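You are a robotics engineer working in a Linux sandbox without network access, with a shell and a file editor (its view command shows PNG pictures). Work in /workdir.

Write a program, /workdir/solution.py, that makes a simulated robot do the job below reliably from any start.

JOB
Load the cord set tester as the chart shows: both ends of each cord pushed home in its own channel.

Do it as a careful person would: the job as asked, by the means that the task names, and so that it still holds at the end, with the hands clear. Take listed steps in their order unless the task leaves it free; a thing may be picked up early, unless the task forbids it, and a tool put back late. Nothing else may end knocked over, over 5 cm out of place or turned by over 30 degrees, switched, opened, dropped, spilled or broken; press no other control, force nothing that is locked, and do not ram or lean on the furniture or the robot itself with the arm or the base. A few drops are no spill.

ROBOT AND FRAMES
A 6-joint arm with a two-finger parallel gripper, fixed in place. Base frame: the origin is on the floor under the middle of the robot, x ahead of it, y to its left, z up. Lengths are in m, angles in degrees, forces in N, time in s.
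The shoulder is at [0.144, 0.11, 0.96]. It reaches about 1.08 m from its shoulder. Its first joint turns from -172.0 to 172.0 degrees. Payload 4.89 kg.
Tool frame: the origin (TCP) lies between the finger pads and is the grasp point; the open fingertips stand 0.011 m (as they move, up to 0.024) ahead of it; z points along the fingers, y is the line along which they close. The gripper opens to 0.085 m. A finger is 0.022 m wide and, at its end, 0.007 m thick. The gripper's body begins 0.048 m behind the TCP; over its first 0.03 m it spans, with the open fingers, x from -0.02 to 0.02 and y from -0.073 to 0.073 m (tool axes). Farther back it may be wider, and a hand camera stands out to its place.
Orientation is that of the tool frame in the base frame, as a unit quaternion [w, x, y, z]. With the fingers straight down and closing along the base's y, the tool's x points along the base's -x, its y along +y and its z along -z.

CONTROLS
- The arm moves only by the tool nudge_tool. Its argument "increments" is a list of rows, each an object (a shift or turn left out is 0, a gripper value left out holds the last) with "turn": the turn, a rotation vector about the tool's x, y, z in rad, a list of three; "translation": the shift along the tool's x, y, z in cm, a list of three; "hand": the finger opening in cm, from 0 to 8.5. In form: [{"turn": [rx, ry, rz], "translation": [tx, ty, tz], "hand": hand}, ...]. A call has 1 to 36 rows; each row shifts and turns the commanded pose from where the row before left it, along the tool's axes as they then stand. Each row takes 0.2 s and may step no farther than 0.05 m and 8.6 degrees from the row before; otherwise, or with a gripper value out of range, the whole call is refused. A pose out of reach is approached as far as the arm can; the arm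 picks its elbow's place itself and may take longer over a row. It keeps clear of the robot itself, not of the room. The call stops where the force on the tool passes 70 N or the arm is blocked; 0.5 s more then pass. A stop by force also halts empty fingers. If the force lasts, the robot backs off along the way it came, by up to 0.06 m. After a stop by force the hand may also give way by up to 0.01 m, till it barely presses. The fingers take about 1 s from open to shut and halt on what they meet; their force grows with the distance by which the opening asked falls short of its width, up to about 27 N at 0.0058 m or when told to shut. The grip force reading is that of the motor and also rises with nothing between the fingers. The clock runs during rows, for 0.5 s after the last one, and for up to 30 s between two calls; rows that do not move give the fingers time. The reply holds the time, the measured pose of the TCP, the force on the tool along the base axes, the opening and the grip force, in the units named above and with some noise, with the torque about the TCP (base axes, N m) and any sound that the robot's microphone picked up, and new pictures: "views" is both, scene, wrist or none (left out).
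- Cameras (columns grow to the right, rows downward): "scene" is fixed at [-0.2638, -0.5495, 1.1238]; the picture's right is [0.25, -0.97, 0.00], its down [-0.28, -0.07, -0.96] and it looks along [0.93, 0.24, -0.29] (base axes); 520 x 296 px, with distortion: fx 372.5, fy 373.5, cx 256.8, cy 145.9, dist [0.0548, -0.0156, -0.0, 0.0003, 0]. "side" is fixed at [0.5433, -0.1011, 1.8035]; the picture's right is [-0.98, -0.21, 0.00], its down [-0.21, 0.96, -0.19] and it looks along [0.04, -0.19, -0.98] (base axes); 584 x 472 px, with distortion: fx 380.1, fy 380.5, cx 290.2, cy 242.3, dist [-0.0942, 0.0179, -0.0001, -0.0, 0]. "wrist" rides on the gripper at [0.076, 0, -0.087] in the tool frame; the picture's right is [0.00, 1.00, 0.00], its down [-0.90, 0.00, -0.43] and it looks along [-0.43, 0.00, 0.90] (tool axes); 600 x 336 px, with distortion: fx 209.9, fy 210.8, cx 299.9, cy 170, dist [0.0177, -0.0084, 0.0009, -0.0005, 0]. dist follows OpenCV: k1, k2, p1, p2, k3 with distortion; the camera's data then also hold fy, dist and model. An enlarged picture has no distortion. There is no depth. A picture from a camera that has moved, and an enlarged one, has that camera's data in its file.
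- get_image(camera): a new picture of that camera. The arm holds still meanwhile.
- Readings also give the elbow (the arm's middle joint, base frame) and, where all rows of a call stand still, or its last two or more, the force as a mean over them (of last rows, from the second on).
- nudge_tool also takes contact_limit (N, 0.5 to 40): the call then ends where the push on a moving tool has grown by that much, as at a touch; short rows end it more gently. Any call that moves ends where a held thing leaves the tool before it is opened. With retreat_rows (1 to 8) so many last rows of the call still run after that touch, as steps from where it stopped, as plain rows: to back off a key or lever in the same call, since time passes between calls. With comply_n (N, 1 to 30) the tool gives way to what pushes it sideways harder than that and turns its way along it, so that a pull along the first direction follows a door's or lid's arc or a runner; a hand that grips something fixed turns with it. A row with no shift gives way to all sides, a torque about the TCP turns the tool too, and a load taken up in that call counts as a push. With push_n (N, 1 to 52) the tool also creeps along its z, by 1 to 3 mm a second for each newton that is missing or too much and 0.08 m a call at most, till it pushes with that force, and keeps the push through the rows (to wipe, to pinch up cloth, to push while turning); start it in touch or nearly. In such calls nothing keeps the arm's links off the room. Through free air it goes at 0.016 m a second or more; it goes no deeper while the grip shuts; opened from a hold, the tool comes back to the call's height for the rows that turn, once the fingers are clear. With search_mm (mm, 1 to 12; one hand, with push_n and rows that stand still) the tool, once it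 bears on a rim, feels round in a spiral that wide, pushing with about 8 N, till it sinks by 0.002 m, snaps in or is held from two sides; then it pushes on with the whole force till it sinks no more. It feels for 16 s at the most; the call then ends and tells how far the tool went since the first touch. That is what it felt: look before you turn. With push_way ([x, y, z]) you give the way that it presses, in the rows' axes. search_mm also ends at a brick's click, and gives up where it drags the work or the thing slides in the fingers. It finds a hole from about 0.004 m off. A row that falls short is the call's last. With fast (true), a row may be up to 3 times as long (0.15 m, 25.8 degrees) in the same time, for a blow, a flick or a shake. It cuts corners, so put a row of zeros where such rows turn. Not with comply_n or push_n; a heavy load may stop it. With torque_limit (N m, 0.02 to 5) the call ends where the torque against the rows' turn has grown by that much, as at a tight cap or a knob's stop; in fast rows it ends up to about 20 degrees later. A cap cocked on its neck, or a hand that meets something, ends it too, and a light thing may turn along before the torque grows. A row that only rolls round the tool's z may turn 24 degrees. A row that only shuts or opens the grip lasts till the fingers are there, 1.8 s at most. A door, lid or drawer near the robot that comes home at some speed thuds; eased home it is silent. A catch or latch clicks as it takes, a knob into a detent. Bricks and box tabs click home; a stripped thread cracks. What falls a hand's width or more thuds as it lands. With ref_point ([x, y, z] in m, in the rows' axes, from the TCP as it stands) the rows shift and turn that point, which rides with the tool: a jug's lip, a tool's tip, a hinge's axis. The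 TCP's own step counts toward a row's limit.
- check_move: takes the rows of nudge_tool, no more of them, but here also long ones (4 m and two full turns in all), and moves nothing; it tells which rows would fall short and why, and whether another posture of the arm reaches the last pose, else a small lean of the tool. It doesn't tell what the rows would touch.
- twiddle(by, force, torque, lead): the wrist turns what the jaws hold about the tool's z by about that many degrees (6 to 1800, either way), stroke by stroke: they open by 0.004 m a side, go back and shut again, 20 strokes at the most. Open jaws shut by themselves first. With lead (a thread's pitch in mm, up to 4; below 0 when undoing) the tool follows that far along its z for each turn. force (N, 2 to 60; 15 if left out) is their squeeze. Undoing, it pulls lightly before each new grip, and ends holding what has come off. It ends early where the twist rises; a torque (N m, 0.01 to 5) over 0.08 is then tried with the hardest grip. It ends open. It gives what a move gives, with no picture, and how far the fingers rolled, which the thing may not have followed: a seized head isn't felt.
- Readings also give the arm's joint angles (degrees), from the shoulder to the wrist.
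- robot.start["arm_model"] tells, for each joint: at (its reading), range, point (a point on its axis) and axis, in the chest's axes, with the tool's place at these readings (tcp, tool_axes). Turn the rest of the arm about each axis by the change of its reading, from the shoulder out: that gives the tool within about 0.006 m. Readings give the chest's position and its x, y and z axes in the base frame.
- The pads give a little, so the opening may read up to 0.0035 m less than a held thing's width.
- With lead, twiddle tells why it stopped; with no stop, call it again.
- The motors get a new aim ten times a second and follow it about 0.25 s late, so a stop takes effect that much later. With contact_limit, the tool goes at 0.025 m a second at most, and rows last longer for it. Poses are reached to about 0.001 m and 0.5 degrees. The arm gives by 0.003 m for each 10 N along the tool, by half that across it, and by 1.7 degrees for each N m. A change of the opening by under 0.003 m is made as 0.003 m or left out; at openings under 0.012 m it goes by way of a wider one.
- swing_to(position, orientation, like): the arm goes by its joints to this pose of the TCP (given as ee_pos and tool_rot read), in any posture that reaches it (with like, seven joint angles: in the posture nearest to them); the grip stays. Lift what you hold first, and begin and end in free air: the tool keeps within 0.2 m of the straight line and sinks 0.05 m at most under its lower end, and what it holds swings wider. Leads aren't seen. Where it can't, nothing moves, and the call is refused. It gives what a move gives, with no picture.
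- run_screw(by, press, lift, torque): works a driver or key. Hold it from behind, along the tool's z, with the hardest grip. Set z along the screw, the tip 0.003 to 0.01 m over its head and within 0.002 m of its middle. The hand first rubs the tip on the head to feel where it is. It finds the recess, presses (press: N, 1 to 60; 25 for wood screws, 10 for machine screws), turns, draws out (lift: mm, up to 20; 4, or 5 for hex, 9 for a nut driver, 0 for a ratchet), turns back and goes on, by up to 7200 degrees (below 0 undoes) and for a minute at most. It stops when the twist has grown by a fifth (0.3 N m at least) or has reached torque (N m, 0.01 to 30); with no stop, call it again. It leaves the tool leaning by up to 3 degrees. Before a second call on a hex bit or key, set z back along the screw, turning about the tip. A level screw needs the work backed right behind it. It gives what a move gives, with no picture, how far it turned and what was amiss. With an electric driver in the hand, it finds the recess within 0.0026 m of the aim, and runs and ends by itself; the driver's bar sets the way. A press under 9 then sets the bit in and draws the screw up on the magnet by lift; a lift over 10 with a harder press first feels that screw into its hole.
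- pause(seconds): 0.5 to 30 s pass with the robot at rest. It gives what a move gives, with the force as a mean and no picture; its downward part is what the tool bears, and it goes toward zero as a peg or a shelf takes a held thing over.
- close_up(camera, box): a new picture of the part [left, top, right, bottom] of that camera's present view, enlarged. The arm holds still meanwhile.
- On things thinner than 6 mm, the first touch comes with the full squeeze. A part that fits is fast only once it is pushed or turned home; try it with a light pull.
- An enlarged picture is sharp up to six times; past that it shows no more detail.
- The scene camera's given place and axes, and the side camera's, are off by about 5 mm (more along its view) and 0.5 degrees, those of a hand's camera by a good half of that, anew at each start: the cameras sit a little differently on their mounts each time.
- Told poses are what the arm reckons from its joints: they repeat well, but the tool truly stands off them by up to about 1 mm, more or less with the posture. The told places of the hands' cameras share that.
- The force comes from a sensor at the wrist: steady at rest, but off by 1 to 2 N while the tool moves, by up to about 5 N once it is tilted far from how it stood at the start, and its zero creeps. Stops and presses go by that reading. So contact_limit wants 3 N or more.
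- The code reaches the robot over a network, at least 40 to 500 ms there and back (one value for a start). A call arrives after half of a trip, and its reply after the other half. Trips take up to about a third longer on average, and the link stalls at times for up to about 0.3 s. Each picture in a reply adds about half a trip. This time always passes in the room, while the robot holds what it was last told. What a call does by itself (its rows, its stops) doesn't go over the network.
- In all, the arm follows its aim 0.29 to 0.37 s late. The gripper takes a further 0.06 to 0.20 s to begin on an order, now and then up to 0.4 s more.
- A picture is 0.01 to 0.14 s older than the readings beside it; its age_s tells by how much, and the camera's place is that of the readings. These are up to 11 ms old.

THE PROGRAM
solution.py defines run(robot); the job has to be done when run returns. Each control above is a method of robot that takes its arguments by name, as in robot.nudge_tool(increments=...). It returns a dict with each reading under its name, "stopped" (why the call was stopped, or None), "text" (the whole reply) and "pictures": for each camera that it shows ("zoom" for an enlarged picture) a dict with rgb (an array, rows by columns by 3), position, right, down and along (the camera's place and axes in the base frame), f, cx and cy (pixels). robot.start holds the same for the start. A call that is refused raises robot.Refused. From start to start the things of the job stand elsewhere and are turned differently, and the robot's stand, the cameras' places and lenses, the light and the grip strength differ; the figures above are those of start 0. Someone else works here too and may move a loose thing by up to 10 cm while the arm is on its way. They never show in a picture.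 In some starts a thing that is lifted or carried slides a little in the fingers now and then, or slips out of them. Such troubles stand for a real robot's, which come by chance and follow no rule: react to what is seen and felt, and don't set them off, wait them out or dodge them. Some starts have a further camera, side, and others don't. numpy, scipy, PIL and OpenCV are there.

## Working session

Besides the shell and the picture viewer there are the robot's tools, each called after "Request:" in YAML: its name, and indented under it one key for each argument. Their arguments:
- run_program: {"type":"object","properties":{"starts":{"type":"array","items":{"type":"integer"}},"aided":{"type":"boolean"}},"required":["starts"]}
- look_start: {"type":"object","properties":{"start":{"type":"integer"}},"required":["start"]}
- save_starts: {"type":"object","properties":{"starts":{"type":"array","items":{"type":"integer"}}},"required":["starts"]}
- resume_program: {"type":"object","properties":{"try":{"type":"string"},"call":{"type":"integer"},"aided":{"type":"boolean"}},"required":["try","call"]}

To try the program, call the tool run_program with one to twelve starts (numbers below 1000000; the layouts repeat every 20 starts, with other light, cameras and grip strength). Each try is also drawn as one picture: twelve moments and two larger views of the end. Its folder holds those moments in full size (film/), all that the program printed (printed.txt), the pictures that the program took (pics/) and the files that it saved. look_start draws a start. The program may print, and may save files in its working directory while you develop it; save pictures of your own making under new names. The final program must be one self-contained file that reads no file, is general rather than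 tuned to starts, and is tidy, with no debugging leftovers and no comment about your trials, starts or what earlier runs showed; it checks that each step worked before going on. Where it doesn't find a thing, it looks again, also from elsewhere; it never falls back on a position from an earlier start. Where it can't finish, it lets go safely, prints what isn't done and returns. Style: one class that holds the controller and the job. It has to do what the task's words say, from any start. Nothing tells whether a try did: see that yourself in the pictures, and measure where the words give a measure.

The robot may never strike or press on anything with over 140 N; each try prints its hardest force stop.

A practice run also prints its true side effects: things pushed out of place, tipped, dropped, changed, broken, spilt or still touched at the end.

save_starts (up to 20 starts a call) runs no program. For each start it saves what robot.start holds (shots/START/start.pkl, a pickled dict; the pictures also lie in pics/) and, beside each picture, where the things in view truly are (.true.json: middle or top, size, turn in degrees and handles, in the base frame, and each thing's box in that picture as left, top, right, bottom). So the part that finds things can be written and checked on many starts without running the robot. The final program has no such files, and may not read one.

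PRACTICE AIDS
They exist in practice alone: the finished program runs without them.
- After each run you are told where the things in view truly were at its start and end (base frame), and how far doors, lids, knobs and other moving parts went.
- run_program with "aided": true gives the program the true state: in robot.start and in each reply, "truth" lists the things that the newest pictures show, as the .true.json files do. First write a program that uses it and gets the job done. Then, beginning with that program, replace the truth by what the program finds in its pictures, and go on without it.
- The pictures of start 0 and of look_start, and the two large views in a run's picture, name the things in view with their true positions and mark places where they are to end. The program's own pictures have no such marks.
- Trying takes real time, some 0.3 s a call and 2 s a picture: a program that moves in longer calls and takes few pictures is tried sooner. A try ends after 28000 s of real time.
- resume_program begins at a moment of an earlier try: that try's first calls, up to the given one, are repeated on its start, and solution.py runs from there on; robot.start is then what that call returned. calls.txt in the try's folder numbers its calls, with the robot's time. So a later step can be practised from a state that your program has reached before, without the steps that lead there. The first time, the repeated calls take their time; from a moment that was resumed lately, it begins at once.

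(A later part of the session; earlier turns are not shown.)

```bash
cd /workdir && cat src/b_vision.py
```

```text
def label_colours(image):
    """For each pixel the index in SHADES of the nearest shade, once the table's blue is made true."""
    image = np.nan_to_num(image)
    blue = (image[..., 2] > 1.4 * image[..., 0]) & (image[..., 2] > image[..., 1]) & (image[..., 2] > 60)
    if blue.sum() > 200:
        image = image * (SHADES["table"][0] / np.median(image[blue], 0))
    distances = []
    for colour, darkest, lightest in SHADES.values():
        level = np.clip(image @ colour / np.dot(colour, colour), darkest, lightest)
        distances.append(np.linalg.norm(image - level[..., None] * colour, axis=-1))
    return np.argmin(distances, 0)


def shadow_of(view, solids, corner, shape):
    """The cells that convex solids hide from the view, in a level grid that begins at `corner`."""
    shadow = np.zeros(shape, np.uint8)
    for points in solids:
        cells = (back_project(view, project(view, points), corner[2]) - corner)[:, :2] / CELL
        cv2.fillConvexPoly(shadow, cv2.convexHull(np.round(16 * cells).astype(np.int32)), 1, shift=4)
    return shadow


def table_map(view):
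    """The view's colour labels on a level grid at the height of a lying cord; -1 where it doesn't show the table."""
    low, high = np.sort(back_project(view, np.array([[0, 0], view.image.shape[1::-1]]), 0), 0)
    grid = level_grid(np.arange(low[0], high[0], CELL), np.arange(low[1], min(high[1], 0.2), CELL), CORD_RADIUS)
    image = sample(view.image, project(view, grid))
    tester = np.array(list(itertools.product((-TESTER_HALF, TESTER_HALF), (0, TESTER_DEPTH), (0, TESTER_TOP))))
    hidden = np.isnan(image[..., 0]) | (shadow_of(view, [tester], grid[0, 0], grid.shape[:2]) > 0)
    return SimpleNamespace(view=view, grid=grid, labels=np.where(hidden, -1, label_colours(image)))


def mask_of(seen, colour):
    return (seen.labels == COLOURS.index(colour)).astype(np.uint8)


def table_edges(maps):
    """Where the blue table ends to the left, to the right and in front."""
    across = np.concatenate([seen.grid[0, (seen.labels == TABLE).mean(0) > 0.3, 0] for seen in maps])
    front = np.median([seen.grid[(seen.labels == TABLE).mean(1) > 0.3, 0, 1].min() for seen in maps])
    return SimpleNamespace(left=across.min(), right=across.max(), front=front)


def disk(radius):
    return cv2.getStructuringElement(cv2.MORPH_ELLIPSE, (2 * round(radius) + 1,) * 2)


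def end_solids(kind):
    """Corners of an end's convex parts (body, boot, then pins), about its body's middle; it points along y."""
    size = END_SIZE[kind]
    signs = np.array(list(itertools.product((-1, 1), repeat=3)))
    arc = np.linspace(0, np.pi / 2, 5)
    octant = np.array([[np.cos(a) * np.cos(b), np.sin(a) * np.cos(b), np.sin(b)] for a in arc for b in arc])
    body = ((size / 2 - 0.0032 + 0.0032 * octant) * signs[:, None]).reshape(-1, 3)
    boot = np.array([[radius * np.cos(a), y - size[1] / 2, radius * np.sin(a)]
                     for y, radius in ((0, 0.0052), (-0.012, 0.0034)) for a in np.arange(16) * np.pi / 8])
    pins = [signs * np.array(pin) / 2 + [x, (size[1] + pin[1]) / 2, 0] for x, pin in END_PINS[kind]]
    return [body, boot, *pins]


def end_outline(view, kind, middle, heading, pitch, with_pins):
    """Points on an end's silhouette in the view, about its middle, and their outward normals in the picture."""
    solids = [solid @ (rotation(heading * UP) @ rotation(pitch * RIGHT)).T for solid in end_solids(kind)]
    flat = [project(view, middle + solid).astype(np.float32) for solid in solids]
    rings = [cv2.convexHull(pixels, returnPoints=False)[:, 0] for pixels in flat]
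    points, normals = [], []
    for k in range(len(solids) if with_pins else 2):
        ring = np.append(rings[k], rings[k][0])
        sides = np.diff(flat[k][ring], axis=0)
        run = np.append(0, np.cumsum(np.linalg.norm(sides, axis=1)))
        for at in np.linspace(0, run[-1], (100, 30, 70, 70)[k], endpoint=False):
            side = np.searchsorted(run, at, "right") - 1
            point = np.array([np.interp(at, run, column) for column in solids[k][ring].T])
            pixel = project(view, middle + point).tolist()
            if all(cv2.pointPolygonTest(flat[n][rings[n]], pixel, True) < -2 for n in range(len(solids)) if n != k):
                points.append(point)
                normals.append(sides[side, ::-1] * [1, -1] / np.linalg.norm(sides[side]))
    return np.array(points), np.array(normals)


def end_shift(view, kind, middle, reach):
    """How far an end that is level and square to the tester lies from `middle`; None if it isn't seen."""
    points, normals = end_outline(view, kind, middle, 0, 0, False)
    pixels = project(view, middle + points)
    found, clear, _ = find_edges(view, pixels, normals, reach, False)
    return level_shift(view, middle, pixels, found, normals, clear)


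def fit_lying_end(view, kind, middle, heading):
    """The middle and the pitch of an end that rests on what a level one at `middle` would; None if it isn't seen."""
    def attempt(shift, pitch, reach):
        lowest = (np.vstack(end_solids(kind)) @ rotation(pitch * RIGHT).T)[:, 2].min()
        centre = middle + shift - (lowest + END_SIZE[kind][2] / 2) * UP
        points, normals = end_outline(view, kind, centre, heading, pitch, True)
        pixels = project(view, centre + points)
        found, clear, score = find_edges(view, pixels, normals, reach, False)
        more = level_shift(view, centre, pixels, found, normals, clear)
        return (0, pitch, shift, None) if more is None else (score, pitch, shift + more, centre + more)

    def best_of(shift, pitches, reach):
        return max((attempt(shift, pitch, reach) for pitch in pitches), key=lambda fit: fit[0])

    _, pitch, shift, _ = best_of(np.zeros(3), np.radians(np.arange(-18, 16, 3)), 32)
    _, pitch, shift, centre = best_of(shift, pitch + np.radians(np.arange(-2, 2.1, 0.5)), 5)
    return None if centre is None else (centre, pitch)


def socket_shift(view, lane, kind):
    """How far a socket lies from where it is reckoned to be; None if it isn't seen."""
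    outline = socket_outline(lane, kind)
    return level_shift(view, outline[0].mean(0), project(view, outline[0]), *find_marks(view, outline, 20))


def end_shadow(seen, kind, middle, heading, corner, shape):
    """The cells that an end's coloured parts cover, in a patch of the map that begins at `corner`."""
    solids = [middle + solid @ rotation(heading * UP).T for solid in end_solids(kind)[:2 if kind == "plug" else 3]]
    return shadow_of(seen.view, solids, corner, shape)


def thick_spots(mask):
    """Cells at the middle of those thick parts of the mask that are about as large as one end or two."""
    thick = cv2.morphologyEx(mask, cv2.MORPH_OPEN, disk(0.005 / CELL))
    _, _, stats, middles = cv2.connectedComponentsWithStats(thick)
    areas = stats[:, cv2.CC_STAT_AREA] * CELL ** 2
    return [(round(middles[k, 1]), round(middles[k, 0])) for k in np.argsort(-areas) if 0.0002 < areas[k] < 0.003][:4]


def find_end(seen, mask, kind):
    """The end of that kind which fits the mask best, lying flat on the table; it is struck from the mask."""
    half = round(0.042 / CELL)

    def attempt(spot, heading):
        window = tuple(slice(max(k - 2 * half, 0), k + 2 * half) for k in spot)
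        places = seen.grid[window]
        around = np.array([*seen.grid[spot][:2], END_SIZE[kind][2] / 2])
        corner = seen.grid[spot] - np.array([half, half, 0]) * CELL
        shadow = end_shadow(seen, kind, around, heading, corner, (2 * half + 1,) * 2)
        kernel = (2.0 * shadow - cv2.dilate(shadow, disk(0.004 / CELL))) / shadow.sum()
        scores = cv2.filter2D(mask[window].astype(np.float32), -1, kernel, borderType=cv2.BORDER_CONSTANT)
        best = scores > scores.max() - 0.01
        best &= np.linalg.norm(places - places.reshape(-1, 3)[scores.argmax()], axis=2) < 0.004
        return SimpleNamespace(kind=kind, spot=spot, score=scores.max(), heading=wrap(heading),
                               middle=np.array([*places[best].mean(0)[:2], around[2]]))

    fits = [attempt(spot, a) for spot in thick_spots(mask) for a in np.radians(np.arange(-180, 180, 12))]
    if not fits:
        return None
    end = max(fits, key=lambda fit: fit.score)
    end = max((attempt(end.spot, end.heading + a) for a in np.radians(np.arange(-8, 9, 2))), key=lambda fit: fit.score)
    if end.score < 0.5:
        return None
    mask[cv2.dilate(end_shadow(seen, kind, end.middle, end.heading, seen.grid[0, 0], mask.shape), disk(1)) > 0] = 0
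    return end


def cheapest_ways(cost, start):
    """Dijkstra over a grid of costs from one cell: total cost and predecessor of each cell."""
    index = np.arange(cost.size).reshape(cost.shape)
    pairs = [(index[:, 1:], index[:, :-1], 1), (index[1:], index[:-1], 1),
             (index[1:, 1:], index[:-1, :-1], 2 ** 0.5), (index[1:, :-1], index[:-1, 1:], 2 ** 0.5)]
    first, second = (np.concatenate([pair[k].ravel() for pair in pairs]) for k in (0, 1))
    length = np.concatenate([np.full(pair[0].size, pair[2]) for pair in pairs])
    weight = length * (cost.ravel()[first] + cost.ravel()[second]) / 2
    graph = coo_matrix((weight, (first, second)), (cost.size, cost.size))
    return dijkstra(graph, directed=False, indices=start, return_predecessors=True)


def trace_cord(seen, colour):
    """A loose cord: its ends, its course from plug to connector, and the cords that lie over it."""
    own = mask_of(seen, colour)
    rest = own.copy()
    ends = {kind: find_end(seen, rest, kind) for kind in ("connector", "plug")}
    if None in ends.values():
        return None
    cords = ((seen.labels >= 0) & (seen.labels < len(COLOURS))).astype(np.uint8)
    cost = np.where(cv2.dilate(cords, disk(2)), 8.0, 40.0)
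    cost = np.where(own, 2 - cv2.GaussianBlur(own.astype(np.float32), (0, 0), 1.5), cost)
    points = seen.grid.reshape(-1, 3)
    boots = [np.linalg.norm(points - (ends[kind].middle - 0.027 * direction(ends[kind].heading)), axis=1).argmin()
             for kind in ("plug", "connector")]
    totals, previous = cheapest_ways(cost, boots)

    def way(side, cell):
        cells = [cell]
        while cells[-1] != boots[side]:
            cells.append(previous[side, cells[-1]])
        return cells

    def course_of(cells):
        course = ndimage.gaussian_filter1d(points[cells], 4, axis=0, mode="nearest")
        return course, np.append(0, np.cumsum(np.linalg.norm(np.diff(course, axis=0), axis=1)))

    cells = way(1, boots[0])
    if np.mean(cords.ravel()[cells]) < 0.93:
        return None
    if course_of(cells)[1][-1] < 0.8 * CORD_LENGTH:  # it touches itself: go by way of its farthest point
        pieces = ndimage.label(cv2.dilate(own, disk(2)))[0].ravel()
        joined = np.isin(pieces, pieces[cells]) & (own.ravel() > 0) & (totals.min(0) * CELL < CORD_LENGTH)
        far = np.where(joined, totals.min(0), 0).argmax()
        cells = way(0, far)[::-1] + way(1, far)
    course, run = course_of(cells)
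    on_course = seen.labels.ravel()[cells]
    if not 0.75 < run[-1] / CORD_LENGTH < 1.2:
        return None
    over = {other for k, other in enumerate(COLOURS) if other != colour and np.sum(on_course == k) > 1}
    return SimpleNamespace(colour=colour, ends=ends, course=course, run=run, under=over)


def read_chart(view):
    """The colours of the drawn cords from the chart's first column to its last, or None."""
    top = int(np.clip(project(view, [0, TESTER_DEPTH, TESTER_TOP])[1], 0, view.image.shape[0] / 2)) + 4
    labels, grey = label_colours(view.image)[top:], view.image[top:].mean(2)
    places = {}
    for k, colour in enumerate(COLOURS):
        if colour != "white":
            drawn = cv2.morphologyEx((labels == k).astype(np.float32), cv2.MORPH_OPEN, disk(4))
            weight = cv2.GaussianBlur(drawn, (0, 0), 13)
            if weight.max() < 0.15:
                return None
            places[colour] = np.array(np.unravel_index(weight.argmax(), weight.shape))[::-1]
    order = sorted(places, key=lambda colour: -places[colour][0])  # the wrist camera sees the chart upside down
    steps = np.diff([places[colour] for colour in order], axis=0)
    pitch = np.sort(steps, 0)[1]
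    columns = np.maximum(np.round(steps[:, 0] / min(pitch[0], -1)), 1)
    if columns.sum() > 4 or np.abs(steps - columns[:, None] * pitch).max() > 0.25 * -pitch[0]:
        return None
    if columns.sum() == 4:
        order.insert(columns.argmax() + 1, "white")
        return order
    lines = cv2.blur(cv2.morphologyEx(grey, cv2.MORPH_BLACKHAT, disk(3)), (int(-0.7 * pitch[0]),) * 2)
    before, after = np.nan_to_num(sample(lines, np.array([[places[order[0]] - pitch, places[order[-1]] + pitch]]))[0])
    if max(before, after) < 1.5 * min(before, after):
        return None
    return ["white", *order] if before > after else [*order, "white"]


def cord_points(cord):
    """Points all over a loose cord, with the corners of its ends."""
    corners = [end.middle + np.vstack(end_solids(kind))[::4] @ rotation(end.heading * UP).T
               for kind, end in cord.ends.items()]
    return np.vstack([cord.course, *corners])


def loop_hold(cord, others, leeway):
    """Where to grip a cord, within `leeway` of its middle and clear of the others, and its way to the connector."""
    off_middle = np.abs(cord.run - cord.run[-1] / 2)
    crowd = cKDTree(np.vstack([np.full((1, 3), 9.0), *map(cord_points, others)])[:, :2])
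    room = np.minimum(crowd.query(cord.course[:, :2])[0], 0.024)
    k = np.argmax(np.where(off_middle < leeway, room - 0.01 * off_middle / leeway, -1))
    along = cord.course[k + 6] - cord.course[k - 6]
    return cord.course[k], along / np.linalg.norm(along)


def cord_nearby(view, colour, point, along):
    """The point on the cord abreast of `point`, if the cord still runs there in that direction; else None."""
    across = np.cross(along, UP)
    offsets = np.arange(-0.02, 0.0201, 0.0005)
    grid = point + offsets[:, None, None] * across + np.arange(-0.007, 0.0071, 0.0005)[:, None] * along
    own = (label_colours(view.image) == COLOURS.index(colour)).astype(np.float32)
    cover = np.nan_to_num(sample(own, project(view, grid))).mean(1)
    ridge = np.convolve(cover, np.array([-1] * 5 + [0] * 3 + [2] * 7 + [0] * 3 + [-1] * 5) / 14, "valid")
    return point + offsets[11 + ridge.argmax()] * across if ridge.max() > 0.35 else None


def swing_path(low, high, count):
    """Points from beyond `low` to `high` on a flattened quarter circle, as a cord's middle goes round its ends."""
    parts = (1 - np.cos(np.pi * np.arange(1, count + 1) / count)) / 2
    level = (1 - np.cos(np.pi / 2 * parts) + parts) / 2
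    up = (np.sin(np.pi / 2 * parts) + parts) / 2
    return low + (high - low) * np.column_stack([level, level, up])


def taken_span(cord):
    """The stretch along the tester in which no other cord can be laid down because of this one."""
    points = cord_points(cord)
    room = np.interp(points[:, 1], [-0.31, -0.25, -0.19, -0.15], [0.0, 0.048, 0.048, 0.062])
    return (points[:, 0] - room).min(), (points[:, 0] + room).max()


def plan_moves(spans, under, goals, places, detours, slack):
    """Moves (colour, place) that bring each loose cord to its lane with at most so many detours, or None.

    `places` are those at which a cord may be parked, and `slack` is how far cords may crowd each other.
    """
    def free(place, colour, margin):
        return all(not low + slack - margin < place < high - slack + margin
                   for other, (low, high) in spans.items() if other != colour)

    def without(colour):
        return {other: over - {colour} for other, over in under.items() if other != colour}

    if not spans:
        return []
    uppermost = [colour for colour in spans if not under.get(colour)]
    for colour in uppermost:
        if free(goals[colour], colour, 0.01):
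            left = [place for place in places if abs(place - goals[colour]) > PARKED_SPAN - 0.01 - slack]
            others = {other: span for other, span in spans.items() if other != colour}
            rest = plan_moves(others, without(colour), goals, left, detours, slack)
            return None if rest is None else [(colour, goals[colour]), *rest]
    for colour in uppermost if detours else []:
        open_places = np.array([place for place in places if free(place, colour, 0)])
        for stretch in np.split(open_places, 1 + np.flatnonzero(np.diff(open_places) > 0.015)):
            for place in dict.fromkeys(stretch[[len(stretch) // 2, 0, -1]] if len(stretch) else []):
                parked = {**spans, colour: (place - PARKED_SPAN, place + PARKED_SPAN)}
                rest = plan_moves(parked, without(colour), goals, places, detours - 1, slack)
                if rest is not None:
                    return [(colour, place), *rest]
    return None
```

```bash
cd /workdir && sed -n 1,420p src/c_class.py
```

```text
class CordLoader:
    """Holds the arm's controller and the job."""

    def __init__(self, robot):
        self.robot = robot
        self.reply = robot.start
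        self.origin = np.array([0, 0, TABLE_HEIGHT])
        self.turn = 0.0
        self.camera_error = np.zeros(6)
        self.adopt_pose()
        start = self.view_of(robot.start["pictures"]["wrist"], "wrist")
        self.table = None
        self.lanes = {}
        self.seated = {colour: set() for colour in COLOURS}
        self.parked = set()  # cords set aside since one was last laid in its lane
        self.lays = dict.fromkeys(COLOURS, 0)  # how often each was laid in its lane
        self.fumbles = dict.fromkeys(COLOURS, 0)  # how often in a row each could not be carried
        self.stretched = None  # the cord that the last step stretched out
        self.grip, self.level_lean = None, END_LEAN  # a held end's middle in the tool's axes, and the lean that levels it
        self.mount = (self.aim_axes.T @ (start.pos - self.aim_pos), self.aim_axes.T @ start.axes)

    # ---- readings

    def tool_pose(self):
        w, x, y, z = self.reply["tool_rot"]
        to_work = rotation(-self.turn * UP)
        return to_work @ (self.reply["ee_pos"] - self.origin), to_work @ Rotation.from_quat([x, y, z, w]).as_matrix()

    def adopt_pose(self):
        """Take the pose that the tool has for the commanded one."""
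        self.aim_pos, self.aim_axes = self.tool_pose()
        heading, roll, lean = Rotation.from_matrix(self.aim_axes @ tool_axes(0).T).as_euler("ZYX")
        arm = self.arm_posture(self.aim_pos, (heading, lean, roll))[1]
        self.angles = np.array([arm + wrap(heading - arm), lean, roll])

    def move_frame(self, origin, heading):
        """Put the working frame at a place given in the present one."""
        back = rotation(-heading * UP)
        self.origin = self.origin + rotation(self.turn * UP) @ origin
        self.turn += heading
        self.aim_pos, self.aim_axes = back @ (self.aim_pos - origin), back @ self.aim_axes
        self.angles = self.angles - [heading, 0, 0]

    # ---- pictures

    def view_of(self, picture, camera):
        focal = np.array([picture["f"], picture.get("fy", picture["f"])])
        centre = np.array([picture["cx"], picture["cy"]])
        image = picture["rgb"]
        if "dist" in picture:
            lens = np.array([[focal[0], 0, centre[0]], [0, focal[1], centre[1]], [0, 0, 1]])
            maps = cv2.initUndistortRectifyMap(lens, np.asarray(picture["dist"], float), None, lens,
                                               image.shape[1::-1], cv2.CV_32FC1)
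            image = cv2.remap(image, *maps, cv2.INTER_CUBIC, borderMode=cv2.BORDER_REPLICATE)
        to_work = rotation(-self.turn * UP)
        axes = Rotation.from_matrix(np.column_stack([picture["right"], picture["down"], picture["along"]]))
        view = SimpleNamespace(image=image.astype(np.float32), focal=focal, centre=centre,
                               pos=to_work @ (picture["position"] - self.origin), axes=to_work @ axes.as_matrix())
        return shifted_camera(view, self.camera_error) if camera == "wrist" else view

    def look(self):
        return self.view_of(self.robot.get_image(camera="wrist")["pictures"]["wrist"], "wrist")

    def look_close(self, point, width, lowest_row=None):
        """An enlarged wrist picture, `width` plain pixels wide, centred on a point if it can be."""
        plain = self.robot.start["pictures"]["wrist"]
        rows, columns = plain["rgb"].shape[:2]
        pos, axes = self.tool_pose()
        camera = SimpleNamespace(pos=pos + axes @ self.mount[0], axes=axes @ self.mount[1],
                                 focal=plain["f"], centre=np.array([plain["cx"], plain["cy"]]))
        half = np.array([width, width * rows / columns]) / 2
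        middle = project(shifted_camera(camera, self.camera_error), point)
        middle = np.clip(middle, half, [columns, lowest_row or rows] - half)
        box = [int(round(v)) for v in (*(middle - half), *(middle + half))]
        return self.view_of(self.robot.close_up(camera="wrist", box=box)["pictures"]["zoom"], "wrist")

    # ---- motion

    def arm_posture(self, pos, angles):
        """For a tool pose: how much reach the arm has to spare, and the heading in which it points."""
        model = self.robot.start["arm_model"]
        joint, axis = np.array(model["point"]), np.array(model["axis"])
        upper, fore = np.linalg.norm(joint[3] - joint[1]), np.linalg.norm(np.cross(joint[4] - joint[3], axis[3]))
        aside, wrist = (joint[6] - joint[0]) @ axis[1], abs((joint[6] - joint[5]) @ axis[5])
        hand = np.linalg.norm(joint[6] - model["tcp"]) + abs((joint[6] - joint[5]) @ axis[6])
        base = rotation(-self.turn * UP) @ (self.robot.start["chest position"] + joint[0] - self.origin)
        fingers = tool_axes(*angles)[:, 2]
        to_wrist = pos - hand * fingers - base
        heading = heading_of(to_wrist) - np.arcsin(min(1, aside / np.hypot(*to_wrist[:2])))
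        left = direction(heading + np.pi / 2)
        link = np.cross(fingers, left)
        stretch = np.linalg.norm(to_wrist - wrist * link / np.linalg.norm(link) - aside * left)
        return upper + fore - stretch, heading

    def reaches(self, pos, angles):
        return self.arm_posture(np.asarray(pos), angles)[0] > 0.012

    def rows_through(self, poses, hand=None):
        """One row for each pose (position, angles), continuing from the commanded pose."""
        rows = []
        for pos, angles in poses:
            shift = np.round(100 * self.aim_axes.T @ (pos - self.aim_pos), 2)
            spin = np.round(Rotation.from_matrix(self.aim_axes.T @ tool_axes(*angles)).as_rotvec(), 3)
            self.aim_pos = self.aim_pos + self.aim_axes @ shift / 100
            self.aim_axes = self.aim_axes @ rotation(spin)
            self.angles = np.array(angles)
            rows.append({"translation": shift.tolist(), "turn": spin.tolist()})
            if hand is not None:
                rows[-1]["hand"] = round(100 * hand, 2)
        return rows

    def follow(self, poses, hand=None, pressing=False, **options):
        """Run through the poses. False if the arm was stopped on the way."""
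        rows = self.rows_through(poses, hand)
        for first in range(0, len(rows), 36):
            self.reply = self.robot.nudge_tool(increments=rows[first:first + 36], **options)
            if self.reply["stopped"]:
                self.adopt_pose()
                return False
        if not pressing:
            pos, axes = self.tool_pose()
            trust = 1.0 if np.linalg.norm(pos - self.aim_pos) > 0.003 else 0.25
            self.aim_pos = self.aim_pos + trust * (pos - self.aim_pos)
            self.aim_axes = self.aim_axes @ rotation(trust * Rotation.from_matrix(self.aim_axes.T @ axes).as_rotvec())
        return True

    def line(self, start, end, step=0.04, eased=False):
        """Poses on the straight way between two poses, at most `step` apart."""
        (pos0, angles0), (pos1, angles1) = start, end
        shift, spin = np.subtract(pos1, pos0), np.subtract(angles1, angles0)
        count = max(np.linalg.norm(shift) / step, np.abs(spin).sum() / np.radians(7.5), 0.5)
        count = int(np.ceil(count * (1.6 if eased else 1)))
        parts = np.arange(1, count + 1) / count
        if eased:
            parts = (1 - np.cos(np.pi * parts)) / 2
        return [(pos0 + t * shift, angles0 + t * spin) for t in parts]

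    def go(self, pos, angles=None, step=0.04, eased=False, **options):
        target = (pos, self.angles if angles is None else angles)
        return self.follow(self.line((self.aim_pos, self.angles), target, step, eased), **options)

    def set_hand(self, opening):
        self.reply = self.robot.nudge_tool(increments=[{"hand": round(100 * opening, 2)}])
        return self.reply["opening"]

    def travel(self, pos, angles, hand=None):
        """Go to a pose by way of a height that clears the tester and the cords."""
        here = (self.aim_pos, self.angles)
        stops = [(np.array([*p[:2], max(p[2], TRAVEL_HEIGHT)]), a) for p, a in (here, (pos, angles))]
        if here[0][2] < TRAVEL_HEIGHT - 0.01:
            self.go(*stops[0])
        poses = self.line((self.aim_pos, self.angles), stops[1])
        if pos[2] < TRAVEL_HEIGHT:
            poses += self.line(stops[1], (pos, angles), 0.025)
        if not self.follow(poses, hand):
            raise RuntimeError(f"the arm was stopped on its way: {self.reply['stopped']}")

    def travel_near(self, pos, angles, hand=None):
        """Travel to a viewpoint, drawn in toward the robot as far as its reach demands."""
        pos = np.array(pos, float)
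        for _ in range(40):
            if self.reaches(pos, angles):
                break
            pos -= 0.01 * direction(self.arm_posture(pos, angles)[1])
        self.travel(pos, np.array(angles), hand)

    # ---- the tester

    def blue_table(self):
        """The middle of the blue table as the scene camera shows it, or else the place below the hand."""
        view = self.view_of(self.robot.start["pictures"]["scene"], "scene")
        grid = level_grid(np.arange(-1.3, 1.3, 0.01), np.arange(-1.3, 1.3, 0.01), 0.0)
        colour = np.nan_to_num(sample(view.image, project(view, grid)))
        blue = (colour[..., 2] > 1.45 * colour[..., 0]) & (colour[..., 2] > colour[..., 1])
        blue &= np.linalg.norm(grid, axis=2) < 1.2
        return grid[blue].mean(0) if blue.sum() > 300 else self.aim_pos * [1, 1, 0]

    def find_tester(self):
        """Look for the tester on the blue table and then to either side of it, and make its frame the working one."""
        for swing in np.radians([0, 20, -20, 45, -45]):
            self.move_frame(rotation(-self.turn * UP) @ (TABLE_HEIGHT * UP - self.origin), -self.turn)
            target = rotation(swing * UP) @ self.blue_table()
            facing = self.angles[0] + wrap(heading_of(target) - self.angles[0])
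            for _ in range(3):
                self.travel_near(target - 0.10 * direction(facing) + 0.38 * UP, (facing, np.radians(25), 0), WIDE_OPEN)
                score, target, facing = match_tester(self.look(), target, facing)
                if score > 0.75:
                    self.move_frame(target, facing)
                    if self.calibrate():
                        return
                    target, facing = np.zeros(3), 0.0
                if score < 0.45:
                    break
        raise RuntimeError("the tester was not found")

    def calibrate(self):
        """Fit the tester's exact place and the wrist camera's mounting error to views of the sockets."""
        sights = []
        for lane, heading, lean, height in ((2, 0, 25, 0.36), (0, 35, 25, 0.13), (1, -35, 30, 0.13), (2, 0, 8, 0.13),
                                            (2, 0, 38, 0.13), (3, 35, 30, 0.13), (4, -35, 25, 0.13), (3, 0, 15, 0.3)):
            socket = np.array([LANES[lane], 0, SOCKET_HEIGHT])
            angles = np.radians([heading, lean, 0])
            self.travel_near([*(socket - (0.03 + height / 4) * direction(angles[0]))[:2], height], angles)
            outline = np.concatenate([socket_outline(LANES[lane], kind) for kind in SOCKET_MARKS], 1)
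            sights.append((self.look_close(socket, 140 if height < 0.2 else 100), outline))
        error = fit_sights(sights)
        if error is not None:
            self.move_frame(error[:3], error[3])
            self.camera_error = self.camera_error + error[4:]
        return error is not None

    def consult_chart(self):
        """The lane of each cord, as the chart behind the tester shows."""
        for across, back, height, lean in ((0, 0.12, 0.28, 62), (0, 0.16, 0.33, 55), (0.12, 0.12, 0.3, 60),
                                           (-0.12, 0.12, 0.3, 60), (0, 0.08, 0.34, 52)):
            self.travel_near([across, -back, height], np.radians([0, lean, 0]))
            order = read_chart(self.look_close([across, 0.25, 0.16], 340, CLEAR_ROWS))
            if order:
                return dict(zip(order, LANES))
        raise RuntimeError("the chart could not be read")

    # ---- the cords on the table

    def look_down(self, across, back=0.21, height=0.39, lean=0):
        """A map of the table from above a place in front of the tester."""
        self.travel_near([across, -back, height], np.radians([0, lean, 0]), WIDE_OPEN)
        return table_map(self.look_close([self.aim_pos[0], -back, 0], 348, CLEAR_ROWS))

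    def ends_in_sight(self, maps, colour):
        """Pairs of a map and a place on the table where it seems to show an end, the most squarely seen first."""
        spots = [(seen, seen.grid[spot]) for seen in maps for spot in thick_spots(mask_of(seen, colour))]
        spots = [(seen, place) for seen, place in spots
                 if self.table.left < place[0] < self.table.right and place[1] > self.table.front - 0.015]
        return sorted(spots, key=lambda pair: abs(pair[1][0] - pair[0].view.pos[0]))

    def survey(self, colours):
        """By colour: the loose cords that can be followed from end to end, and a place where each shows an end."""
        sides = (-0.28, 0.0, 0.28) if self.aim_pos[0] < 0 else (0.28, 0.0, -0.28)
        maps = [self.look_down(across) for across in sides]
        self.table = self.table or table_edges(maps)
        if not all(self.ends_in_sight(maps, colour) for colour in colours):
            maps += [self.look_down(across, back, 0.42) for across, back in ((0.4, 0.05), (0, 0.12), (-0.4, 0.05))]
        cords, places = {}, {}
        for colour in colours:
            spots = self.ends_in_sight(maps, colour)
            if not spots:
                continue
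            places[colour] = spots[0][1]
            taken = {id(seen): seen for seen, _ in spots}.values()
            fresh = (self.look_down(np.clip(places[colour][0] + aside, -0.45, 0.5), back, 0.42)
                     for aside, back in ((0, 0.27), (0.1, 0.1), (-0.1, 0.33)))
            cord = next(filter(None, (trace_cord(seen, colour) for seen in itertools.chain(taken, fresh))), None)
            if cord:
                cords[colour] = cord
        return cords, places

    def next_move(self, cords):
        """Which cord to carry next and where along the tester to lay it down."""
        spans = {colour: taken_span(cord) for colour, cord in cords.items()}
        under = {colour: {other for other in cord.under if other in cords and colour not in cords[other].under}
                 for colour, cord in cords.items()}
        filled = [self.lanes[colour] for colour in COLOURS if colour not in cords and self.seated[colour]]
        places = [place for place in np.arange(self.table.left + 0.125, self.table.right - 0.075, 0.005)
                  if all(abs(place - lane) > PARKED_SPAN - 0.01 for lane in filled)
                  and self.reaches([place, -TOUCH_DOWN, CARRY_HEIGHT], (np.pi / 2, 0, 0))]
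        for slack, order in itertools.product((0, 0.01, 0.025, 0.05, 1), (under, {})):
            for detours in range(4):
                moves = plan_moves(spans, order, self.lanes, places, detours, slack)
                if moves and (moves[0] in self.lanes.items() or moves[0][0] not in self.parked):
                    return moves[0]

    # ---- carrying a cord by the middle of its loop

    def lower_onto(self, pos, angles, opening):
        """Bring the open fingers down round something; False, with the hand raised, if they can't get there."""
        if not clears_tester(pos, angles[0]):
            return False
        self.travel(np.array([*pos[:2], TESTER_TOP + 0.025]), angles, opening)
        if self.go(pos, step=0.007, contact_limit=8) or self.aim_pos[2] < pos[2] + 0.002:
            return True
        self.rise()
        return False

    def rise(self):
        self.go(np.array([*self.aim_pos[:2], max(self.aim_pos[2] + 0.05, TRAVEL_HEIGHT)]), step=0.025)

    def take_loop(self, cord, others):
        """Grip a cord near its middle. Gives the heading that puts the plug on the left, or None."""
        point, along = loop_hold(cord, others, 0.055 if self.fumbles[cord.colour] else 0.03)
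        arm = self.arm_posture(point, (0, 0, 0))[1]
        heading, final = arm + wrap(heading_of(-along) - arm), np.pi / 2
        if abs(heading - arm) > np.radians(140):
            heading, final = arm + wrap(heading_of(along) - arm), -np.pi / 2
        angles = np.array([heading, 0, 0])
        self.travel(np.array([*point[:2], TRAVEL_HEIGHT]), angles, LOOP_OPENING)
        point = cord_nearby(self.look_close(point, 170, CLEAR_ROWS - 10), cord.colour, point, along)
        if point is None:
            return None
        sag = 0.012 if point[1] < self.table.front - 0.025 else 0.0
        if not self.lower_onto(np.array([*point[:2], LOOP_GRIP_HEIGHT - sag]), angles, LOOP_OPENING):
            return None
        if 0.0015 < self.set_hand(0) < 0.0068:
            return final
        self.let_go(LOOP_OPENING)
        return None

    def let_go(self, opening):
        self.set_hand(opening)
        self.rise()

    def carry(self, cord, place, others):
        """Hang a cord from its middle and lay it down at `place` with its ends toward the tester."""
        final = self.take_loop(cord, others)
        if final is None:
            return False
        start, angles = self.aim_pos.copy(), self.angles
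        foot = np.mean([end.middle + 0.02 * direction(end.heading) for end in cord.ends.values()], 0)
        top = np.array([foot[0], min(foot[1], -TOUCH_DOWN), start[2] + HANG - 0.02])
        lift = [(pos, angles) for pos in swing_path(start, top, 14)]
        high = (np.array([*top[:2], CARRY_HEIGHT]), angles)
        over = (np.array([place, -0.13, CARRY_HEIGHT]), np.array([final, 0, 0]))
        touch = np.array([place, -TOUCH_DOWN, HANG + 0.006])
        down = [(pos, over[1]) for pos in swing_path(np.array([place, -TOUCH_DOWN - 0.205, 0.028]), touch, 14)[-2::-1]]
        down.append((np.array([place, -TOUCH_DOWN - 0.205, 0.028]), over[1]))
        held = (self.follow(lift + self.line(lift[-1], high, 0.025) + self.line(high, over, 0.03, eased=True))
                and self.follow(self.line(over, (touch, over[1]), 0.02, eased=True))
                and self.follow(down))
        self.let_go(LOOP_OPENING)
        return held

    def stretch_out(self, colour, place):
        """Lift a muddled cord by an end that lies near `place`, and lay it out flat along the tester."""
        seen = self.look_down(place[0], -place[1], 0.19, 5)
        mask = mask_of(seen, colour)
        ends = [end for end in (find_end(seen, mask, kind) for kind in END_SIZE) if end]
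        for end in sorted(ends, key=lambda end: end.middle[1]):
            angles = np.array([wrap(2 * end.heading) / 2, 0, 0])
            if self.lower_onto(np.array([*end.middle[:2], 0.028]), angles, 0.044):
                if 0.012 < self.set_hand(0) < 0.034:
                    break
                self.let_go(0.044)
        else:
            return
        to_left = sum((other.middle - end.middle) @ direction(end.heading + np.pi / 2) for other in ends)
        way = np.copysign(1, to_left) * RIGHT  # the cord's own bend then bows it away from the tester
        reversed_by = end.heading - angles[0]
        level = np.array([wrap(heading_of(way) - reversed_by), 0, 0])
        raised = level + [0, np.radians(40) * np.cos(reversed_by), 0]
        middle = np.array([np.clip(place[0], -0.15, 0.15), -0.18, 0])
        touch, release = middle - 0.15 * way + LONG_HANG * UP, middle + 0.17 * way + 0.045 * UP
        stops = [(self.aim_pos, angles), (self.aim_pos + 0.27 * UP, [angles[0], *raised[1:]]),
                 (touch + 0.06 * UP, raised), (touch, raised)]
        lift = [pose for pair in zip(stops, stops[1:]) for pose in self.line(*pair, 0.025, eased=True)]
        down = zip([*swing_path(release, touch, 20)[-2::-1], release], np.linspace(raised, level, 20))
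        self.follow([*lift, *down])
        self.let_go(0.044)

    # ---- plugging in

    def home(self, colour, kind):
        """Where the middle of an end's body is once it is pushed home."""
        return np.array([self.lanes[colour] + SOCKET_OFFSET[kind], -END_SIZE[kind][1] / 2, SOCKET_HEIGHT])

    def find_in_lane(self, colour):
        """The next end to plug in, if the cord's loose ends lie fairly in front of their sockets; else None."""
        seen = self.look_down(self.lanes[colour], 0.115, 0.17, 9)
        mask = mask_of(seen, colour)
        for kind in self.seated[colour]:
            shadow = end_shadow(seen, kind, self.home(colour, kind), 0, seen.grid[0, 0], mask.shape)
            mask[cv2.dilate(shadow, disk(3)) > 0] = 0
        ends = [find_end(seen, mask, kind) for kind in ("connector", "plug") if kind not in self.seated[colour]]
        for end in ends:
            if not end or abs(end.heading) > np.radians(70) or abs(end.middle - self.home(colour, end.kind))[0] > 0.08:
                return None
        return ends[-1] if len(ends) == 1 or ends[0].middle[0] > ends[1].middle[0] + 0.02 else None

    def held_end(self):
        """Where the middle of the held end's body is, by the arm's reckoning."""
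        pos, axes = self.tool_pose()
        return pos + axes @ self.grip

    def holding_at(self, middle):
        """The tool pose that has the held end level and square to the tester, with its middle at that place."""
        angles = np.array([0, self.level_lean, 0])
        return middle - tool_axes(*angles) @ self.grip, angles

    def take_end(self, kind, middle, heading):
        """Grip an end by the sides of its body."""
        above = END_GRIP_HEIGHT - END_SIZE[kind][2] / 2
        pos = middle + above * UP - (0.001 + above * np.tan(END_LEAN)) * direction(heading)
        if not self.lower_onto(pos, np.array([heading, END_LEAN, 0]), END_OPENING):
            return False
        if abs(self.set_hand(0) - END_SIZE[kind][0]) > 0.0022:
            self.let_go(END_OPENING)
            return False
        pos, axes = self.tool_pose()
        self.grip, self.level_lean = axes.T @ (middle - pos) * [1, 0, 1], END_LEAN
        return True

    def gauge_grip(self, end):
        """See how the end just gripped sits in the fingers; False, with it let go, if that can't be made out."""
        fit = fit_lying_end(self.look_close(end.middle, 190), end.kind, self.held_end(), end.heading)
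        if fit is None:
            self.let_go(END_OPENING)
            return False
        pos, axes = self.tool_pose()
        self.grip, self.level_lean = axes.T @ (fit[0] - pos), END_LEAN - fit[1]
        return True

    def bring_to_socket(self, colour, kind):
        ready = self.holding_at(self.home(colour, kind) - STAND_OFF * AHEAD)
        lifted = (np.array([*self.aim_pos[:2], ready[0][2]]), self.angles)
        square = (np.array([ready[0][0], min(ready[0][1], lifted[0][1] + 0.02), ready[0][2]]), ready[1])
        return self.follow(self.line((self.aim_pos, self.angles), lifted, 0.011) + self.line(lifted, square, 0.015)
                           + self.line(square, ready, 0.015))

    def take_aim(self, colour, kind):
        """Where to push the held end to, from one picture of it and its socket. None if it has slipped."""
        home, held = self.home(colour, kind), self.held_end()
```

```bash
cd /workdir && sed -n '421,$p' src/c_class.py; cat src/t_*.py; ls tmp
```

```text
        view = self.look_close(held + 0.008 * AHEAD, 190)
        slip, socket = end_shift(view, kind, held, 45), socket_shift(view, self.lanes[colour], kind)
        if slip is None or np.linalg.norm(slip) > 0.0015:
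            return None
        return home if socket is None else home + (socket - slip) * RIGHT

    def ease_off(self):
        """Stop pushing: command the pose that the tool has."""
        self.aim_pos, self.aim_axes = self.tool_pose()
        self.follow([(self.aim_pos, self.angles)])

    def push_home(self, colour, kind):
        """Ease the held end's pins into their socket and push it home. True once it is there."""
        for aside, up in ((0, 0), (0, 0.0013), (0, -0.0013), (0.0012, 0), (-0.0012, 0)):
            aim = self.take_aim(colour, kind)
            if aim is None or not self.go(*self.holding_at(aim + [aside, -0.019, up]), step=0.005):
                return False
            entered = self.go(*self.holding_at(aim + [aside, -0.0105, up]), step=0.002, contact_limit=13, pressing=True)
            if entered and self.held_end()[1] > aim[1] - 0.0127:
                self.go(*self.holding_at(aim + [aside / 2, 0.007, up / 2]), step=0.002, contact_limit=28, pressing=True)
                snapped = "snap" in str(self.reply.get("heard"))
                all_the_way = self.held_end()[1] > aim[1] - 0.002
                self.ease_off()
                return snapped or all_the_way and self.seat_gap(colour, kind) < 0
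            self.ease_off()
            self.go(*self.holding_at(aim - STAND_OFF * AHEAD), step=0.006)
        return False

    def put_back(self, colour, kind):
        """Draw the held end away from its socket and set it down on the table."""
        away = self.home(colour, kind) - 0.06 * AHEAD
        if self.reply["opening"] > 0.012 and self.go(*self.holding_at(away), step=0.005):
            self.go(*self.holding_at(np.array([*away[:2], END_SIZE[kind][2] / 2 + 0.002])), step=0.007, contact_limit=6)
        self.let_go(END_OPENING)

    def seat_gap(self, colour, kind):
        """How far an end stands out of its socket; infinite if it isn't seen there."""
        home = self.home(colour, kind)
        shift = end_shift(self.look_close(home, 170), kind, home, 45)
        return np.inf if shift is None or abs(shift[0]) > 0.003 else -shift[1]

    def inspect(self, colour, kind):
        """Look at a socket from above, and if need be from in front, and note whether its end is home.

        Gives how far the end stands out.
        """
        gap = np.inf
        for back, lean in ((0.035, 0), (0.07, 20)):
            if gap > SEATED_GAP:
                self.travel_near(self.home(colour, kind) + [0, -back, 0.09], np.radians([0, lean, 0]), WIDE_OPEN)
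                gap = min(gap, self.seat_gap(colour, kind))
        self.seated[colour] = self.seated[colour] - {kind} if gap > SEATED_GAP else self.seated[colour] | {kind}
        return gap

    def plug_end(self, colour, end):
        """Take an end, push it home and see that it stays there; else put it back. False if it couldn't be taken."""
        if not (self.take_end(end.kind, end.middle, end.heading) and self.gauge_grip(end)):
            return False
        if self.bring_to_socket(colour, end.kind) and self.push_home(colour, end.kind):
            self.set_hand(END_OPENING)
            if self.seat_gap(colour, end.kind) < SEATED_GAP:
                self.seated[colour].add(end.kind)
            else:
                self.inspect(colour, end.kind)
            self.rise()
        else:
            self.put_back(colour, end.kind)
        return True

    def plug_in(self, colour):
        """Push both ends of a cord that lies in its lane home; if that fails, leave it loose to be laid anew."""
        misses = 0
        for _ in range(8):
            end = self.find_in_lane(colour)
            if end is None:
                break
            misses = 0 if self.plug_end(colour, end) else misses + 1
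            if len(self.seated[colour]) == len(END_SIZE):
                return
            if misses == 2:
                break
        self.unplug(colour)

    def unplug(self, colour):
        """Draw out whichever ends of a cord are in their sockets, be it only part way."""
        for kind in END_SIZE:
            gap = self.inspect(colour, kind)
            if gap < np.inf and self.take_end(kind, self.home(colour, kind) - max(gap, 0) * AHEAD, 0):
                self.put_back(colour, kind)
                self.inspect(colour, kind)

    # ---- the job

    def undone(self):
        return [f"{colour} {kind}" for colour in COLOURS for kind in END_SIZE if kind not in self.seated[colour]]

    def advance(self):
        """Take the job one step on: finish a cord that is half plugged in, or else move a loose one."""
        begun = [colour for colour in COLOURS if len(self.seated[colour]) == 1]
        if begun:
            self.plug_in(begun[0])
            return
        cords, places = self.survey([colour for colour in COLOURS if not self.seated[colour]])
        if not places:
            raise RuntimeError("no loose cord is to be seen on the table")
        muddled = [colour for colour in places if colour not in cords or self.fumbles[colour] > 1]
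        if muddled and not (self.stretched and cords):
            self.stretched = min(muddled, key=lambda colour: colour == self.stretched)
            self.fumbles[self.stretched] = 0
            self.stretch_out(self.stretched, places[self.stretched])
        else:
            self.stretched = None
            self.move_cord(*self.next_move(cords), cords)

    def move_cord(self, colour, place, cords):
        """Carry a cord to a place, and plug it in if that is its lane; one that is laid anew goes a little aside."""
        in_lane = place == self.lanes[colour]
        aside = (0, 0.025, -0.025)[self.lays[colour] % 3] if in_lane else 0
        if not self.carry(cords[colour], place + aside, [cord for cord in cords.values() if cord.colour != colour]):
            self.fumbles[colour] += 1
            return
        self.fumbles[colour] = 0
        self.parked.add(colour)
        if in_lane:
            self.parked.clear()
            self.lays[colour] += 1
            self.plug_in(colour)

    def work(self):
        if not self.lanes:
            self.find_tester()
            self.lanes = self.consult_chart()
        for _ in range(40):
            if not self.undone():
                for colour, kind in itertools.product(self.lanes, END_SIZE):
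                    self.inspect(colour, kind)
                if not self.undone():
                    return
            self.advance()

    def stand_clear(self):
        """Set down whatever the hand holds, let go and raise the hand."""
        self.adopt_pose()
        if self.lanes and self.reply["grasp_force"] > 10:
            self.go(np.array([self.aim_pos[0], -0.2, 0.045]), step=0.01, contact_limit=20)
        self.let_go(END_OPENING)
        self.rise()

    def load(self):
        """Do the job. After any trouble, let go and take it up again, twice at most; then tell what isn't done."""
        for _ in range(3):
            try:
                self.work()
                break
            except Exception as trouble:
                print(f"Interrupted: {trouble}")
            finally:
                self.stand_clear()
        print("Not plugged in: " + ", ".join(self.undone()) if self.undone() else "All cords are plugged in.")

import pickle
def pack(v):
    d=dict(vars(v)); d['image']=d['image'].astype(np.uint8); return d
def run(robot):
    j=CordLoader(robot); out={}
    mt=match_tester
    def spy(*a):
        r=mt(*a); print('match %.2f'%r[0],end=' '); return r
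    globals()['match_tester']=spy
    j.find_tester(); ok=j.calibrate()
    np.set_printoptions(suppress=True,precision=2,linewidth=150)
    print(ok,j.fit.x[:10]*1000,'wob',abs(j.fit.x[10:]).max()*1000,len(j.fit.x),'res',np.percentile(abs(j.fit.fun),[50,85]),j.origin.round(4).tolist(),np.degrees(j.turn))
    out.update(origin=j.origin,turn=j.turn,err=j.camera_error)
    j.travel_near([0,-0.12,0.28],np.radians([0,62,0])); out['chart']=pack(j.look())
    out['chartz']=pack(j.look_close([0,0.25,0.16],340,CLEAR_ROWS))
    for a in (0.28,0,-0.28):
        j.travel_near([a,-0.175,0.35],np.zeros(3))
        out['s',a]=pack(j.look_close([a,-0.15,0],348,CLEAR_ROWS))
        r=robot.get_image(camera='wrist'); out['f',a]=pack(j.view_of(r['pictures']['wrist'],'wrist')); out['truth',a]=r.get('truth')
    pickle.dump(out,open('out.pkl','wb'))


import pickle as _pk, sys as _sys, time as _time, traceback as _tb
_LOG=[]; _OUT=[]
def _p(*a):
    _OUT.append(' '.join(str(x) for x in a))
def _instrument(j):
    np.set_printoptions(suppress=True,precision=1,linewidth=200)
    vo=j.view_of
    def view_of(picture,camera):
        v=vo(picture,camera); f=_sys._getframe(2); names=[]
        while f and len(names)<4: names.append(f.f_code.co_name); f=f.f_back
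        d=dict(vars(v)); d['image']=cv2.imencode('.png',d['image'].astype(np.uint8))[1]
        _LOG.append(dict(view=d,who=names,t=j.reply['t'],pose=j.tool_pose(),grip=None if j.grip is None else j.grip.copy(),ctx=dict(_CTX),opening=j.reply['opening']))
        return v
    j.view_of=view_of
    _CTX={}
    nt=j.robot.nudge_tool
    class Rb:
        def __getattr__(s,k): return getattr(rob,k)
        def nudge_tool(s,**k):
            r=nt(**k)
            if r['stopped'] or r.get('heard') or k.get('contact_limit',0)>10:
                _p('     t%.0f'%r['t'],'stop:',str(r['stopped'])[8:60],'heard:',r.get('heard'),'F',rotation(-j.turn*UP)@r['force'],'open',r['opening'],'y %.1f'%(j.held_end()[1]*1000 if 0 else ((lambda w,x,y,z:(rotation(-j.turn*UP)@(r['ee_pos']-j.origin+Rotation.from_quat([x,y,z,w]).as_matrix()@j.grip))[1]*1000+15)(*r['tool_rot']) if j.grip is not None else 0)))
            return r
    rob=j.robot; j.robot=Rb()
    def fmt(x):
        if isinstance(x,SimpleNamespace):
            if hasattr(x,'colour'): return x.colour
            if hasattr(x,'middle'): return '%s %s %.0f° s%.2f'%(x.kind,x.middle*1000,np.degrees(x.heading),x.score)
        if isinstance(x,dict): return list(x)
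        if isinstance(x,(list,tuple)): return [fmt(y) for y in x]
        if isinstance(x,np.ndarray): return x*1000
        if isinstance(x,float): return round(float(x),4)
        return x
    def spy(name):
        m=getattr(j,name)
        def w(*a,**k):
            if a and isinstance(a[0],str) and a[0] in COLOURS: _CTX['colour']=a[0]; _CTX['kind']=a[1] if len(a)>1 else None
            r=m(*a,**k); _p('t%.0f'%j.reply['t'],name,fmt(a[:2]) if name not in('next_move','survey','take_loop','shortfall') else '','->',fmt(r),'open %.1f'%(j.reply['opening']*1000) if name.startswith('take') else 'pitch %.1f grip %s'%(np.degrees(END_LEAN-j.level_lean),j.grip*1000) if name=='gauge_grip' else ''); return r
        setattr(j,name,w)
    for fn in ('end_shift','socket_shift'):
        def mk(fn,f=globals()[fn]):
            def w(*a):
                r=f(*a); _p('      ',fn,_sys._getframe(1).f_code.co_name,None if r is None else r[:2]*1000); return r
            return w
        globals()[fn]=mk(fn)
    for n in _SPY:
        if hasattr(j,n): spy(n)
_SPY='calibrate consult_chart survey next_move take_loop carry find_in_lane take_end push_home put_back unplug inspect stretch_out gauge_grip'.split()
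def _hook(j): pass
def _guard(j):
    w=j.work
    def work():
        try: w()
        except Exception: _p(_tb.format_exc()); raise
    j.work=work
def run(robot):
    j=CordLoader(robot); _instrument(j); _hook(j); _guard(j)
    try: j.load()
    except Exception: _p(_tb.format_exc()); print(_tb.format_exc()[-600:])
    _p('seated',j.seated,'table',j.table,'err',j.camera_error*1000,'origin',j.origin.round(4).tolist())
    open('log.txt','w').write('\n'.join(_OUT)+'\n')
    _pk.dump(dict(log=_LOG,origin=j.origin,turn=j.turn,err=j.camera_error),open('log.pkl','wb'))


def _hook(j):
    import random
    rnd=random.Random(int(abs(j.robot.start['pictures']['scene']['position'][0])*1e6))
    carry=j.carry; follow=j.follow; st=dict(at=None,n=0)
    def c(*a):
        st['at']=None; st['arm']=st['n']<3 and rnd.random()<0.7
        r=carry(*a); st['at']=None; st['arm']=False; return r
    def f(poses,*a,**k):
        if st.get('arm') and _sys._getframe(1).f_code.co_name=='carry':
            if st['at'] is None: st['at']=rnd.randint(12,len(poses)+8)
            if st['at']<len(poses):
                follow(poses[:max(1,st['at'])],*a,**k); j.go(j.aim_pos+0.02*UP,hand=0.012); j.robot.pause(seconds=1); st['n']+=1; st['arm']=False
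                _p('t%.0f'%j.reply['t'],'DROP at',j.aim_pos*1000,'-> False'); return False
            st['at']-=len(poses)
        return follow(poses,*a,**k)
    j.carry=c; j.follow=f


def run(robot):
    CordLoader(robot).load()
T.py
a_try.py
b_try.py
base.py
cal1.py
cal2.py
chk.py
chk_look.py
data.py
dv.py
f1.py
f2.py
f3.py
grab.py
grabs.pkl
lib.py
m_scene_0.png
m_scene_1.png
m_side_0.png
m_side_1.png
m_wrist_0.png
m_wrist_1.png
mont.py
pk.py
rep.py
seq.py
show.png
show.py
show1.png
sv.py
tt.py
v1.py
v2.py
v3.py
x0.npy
```

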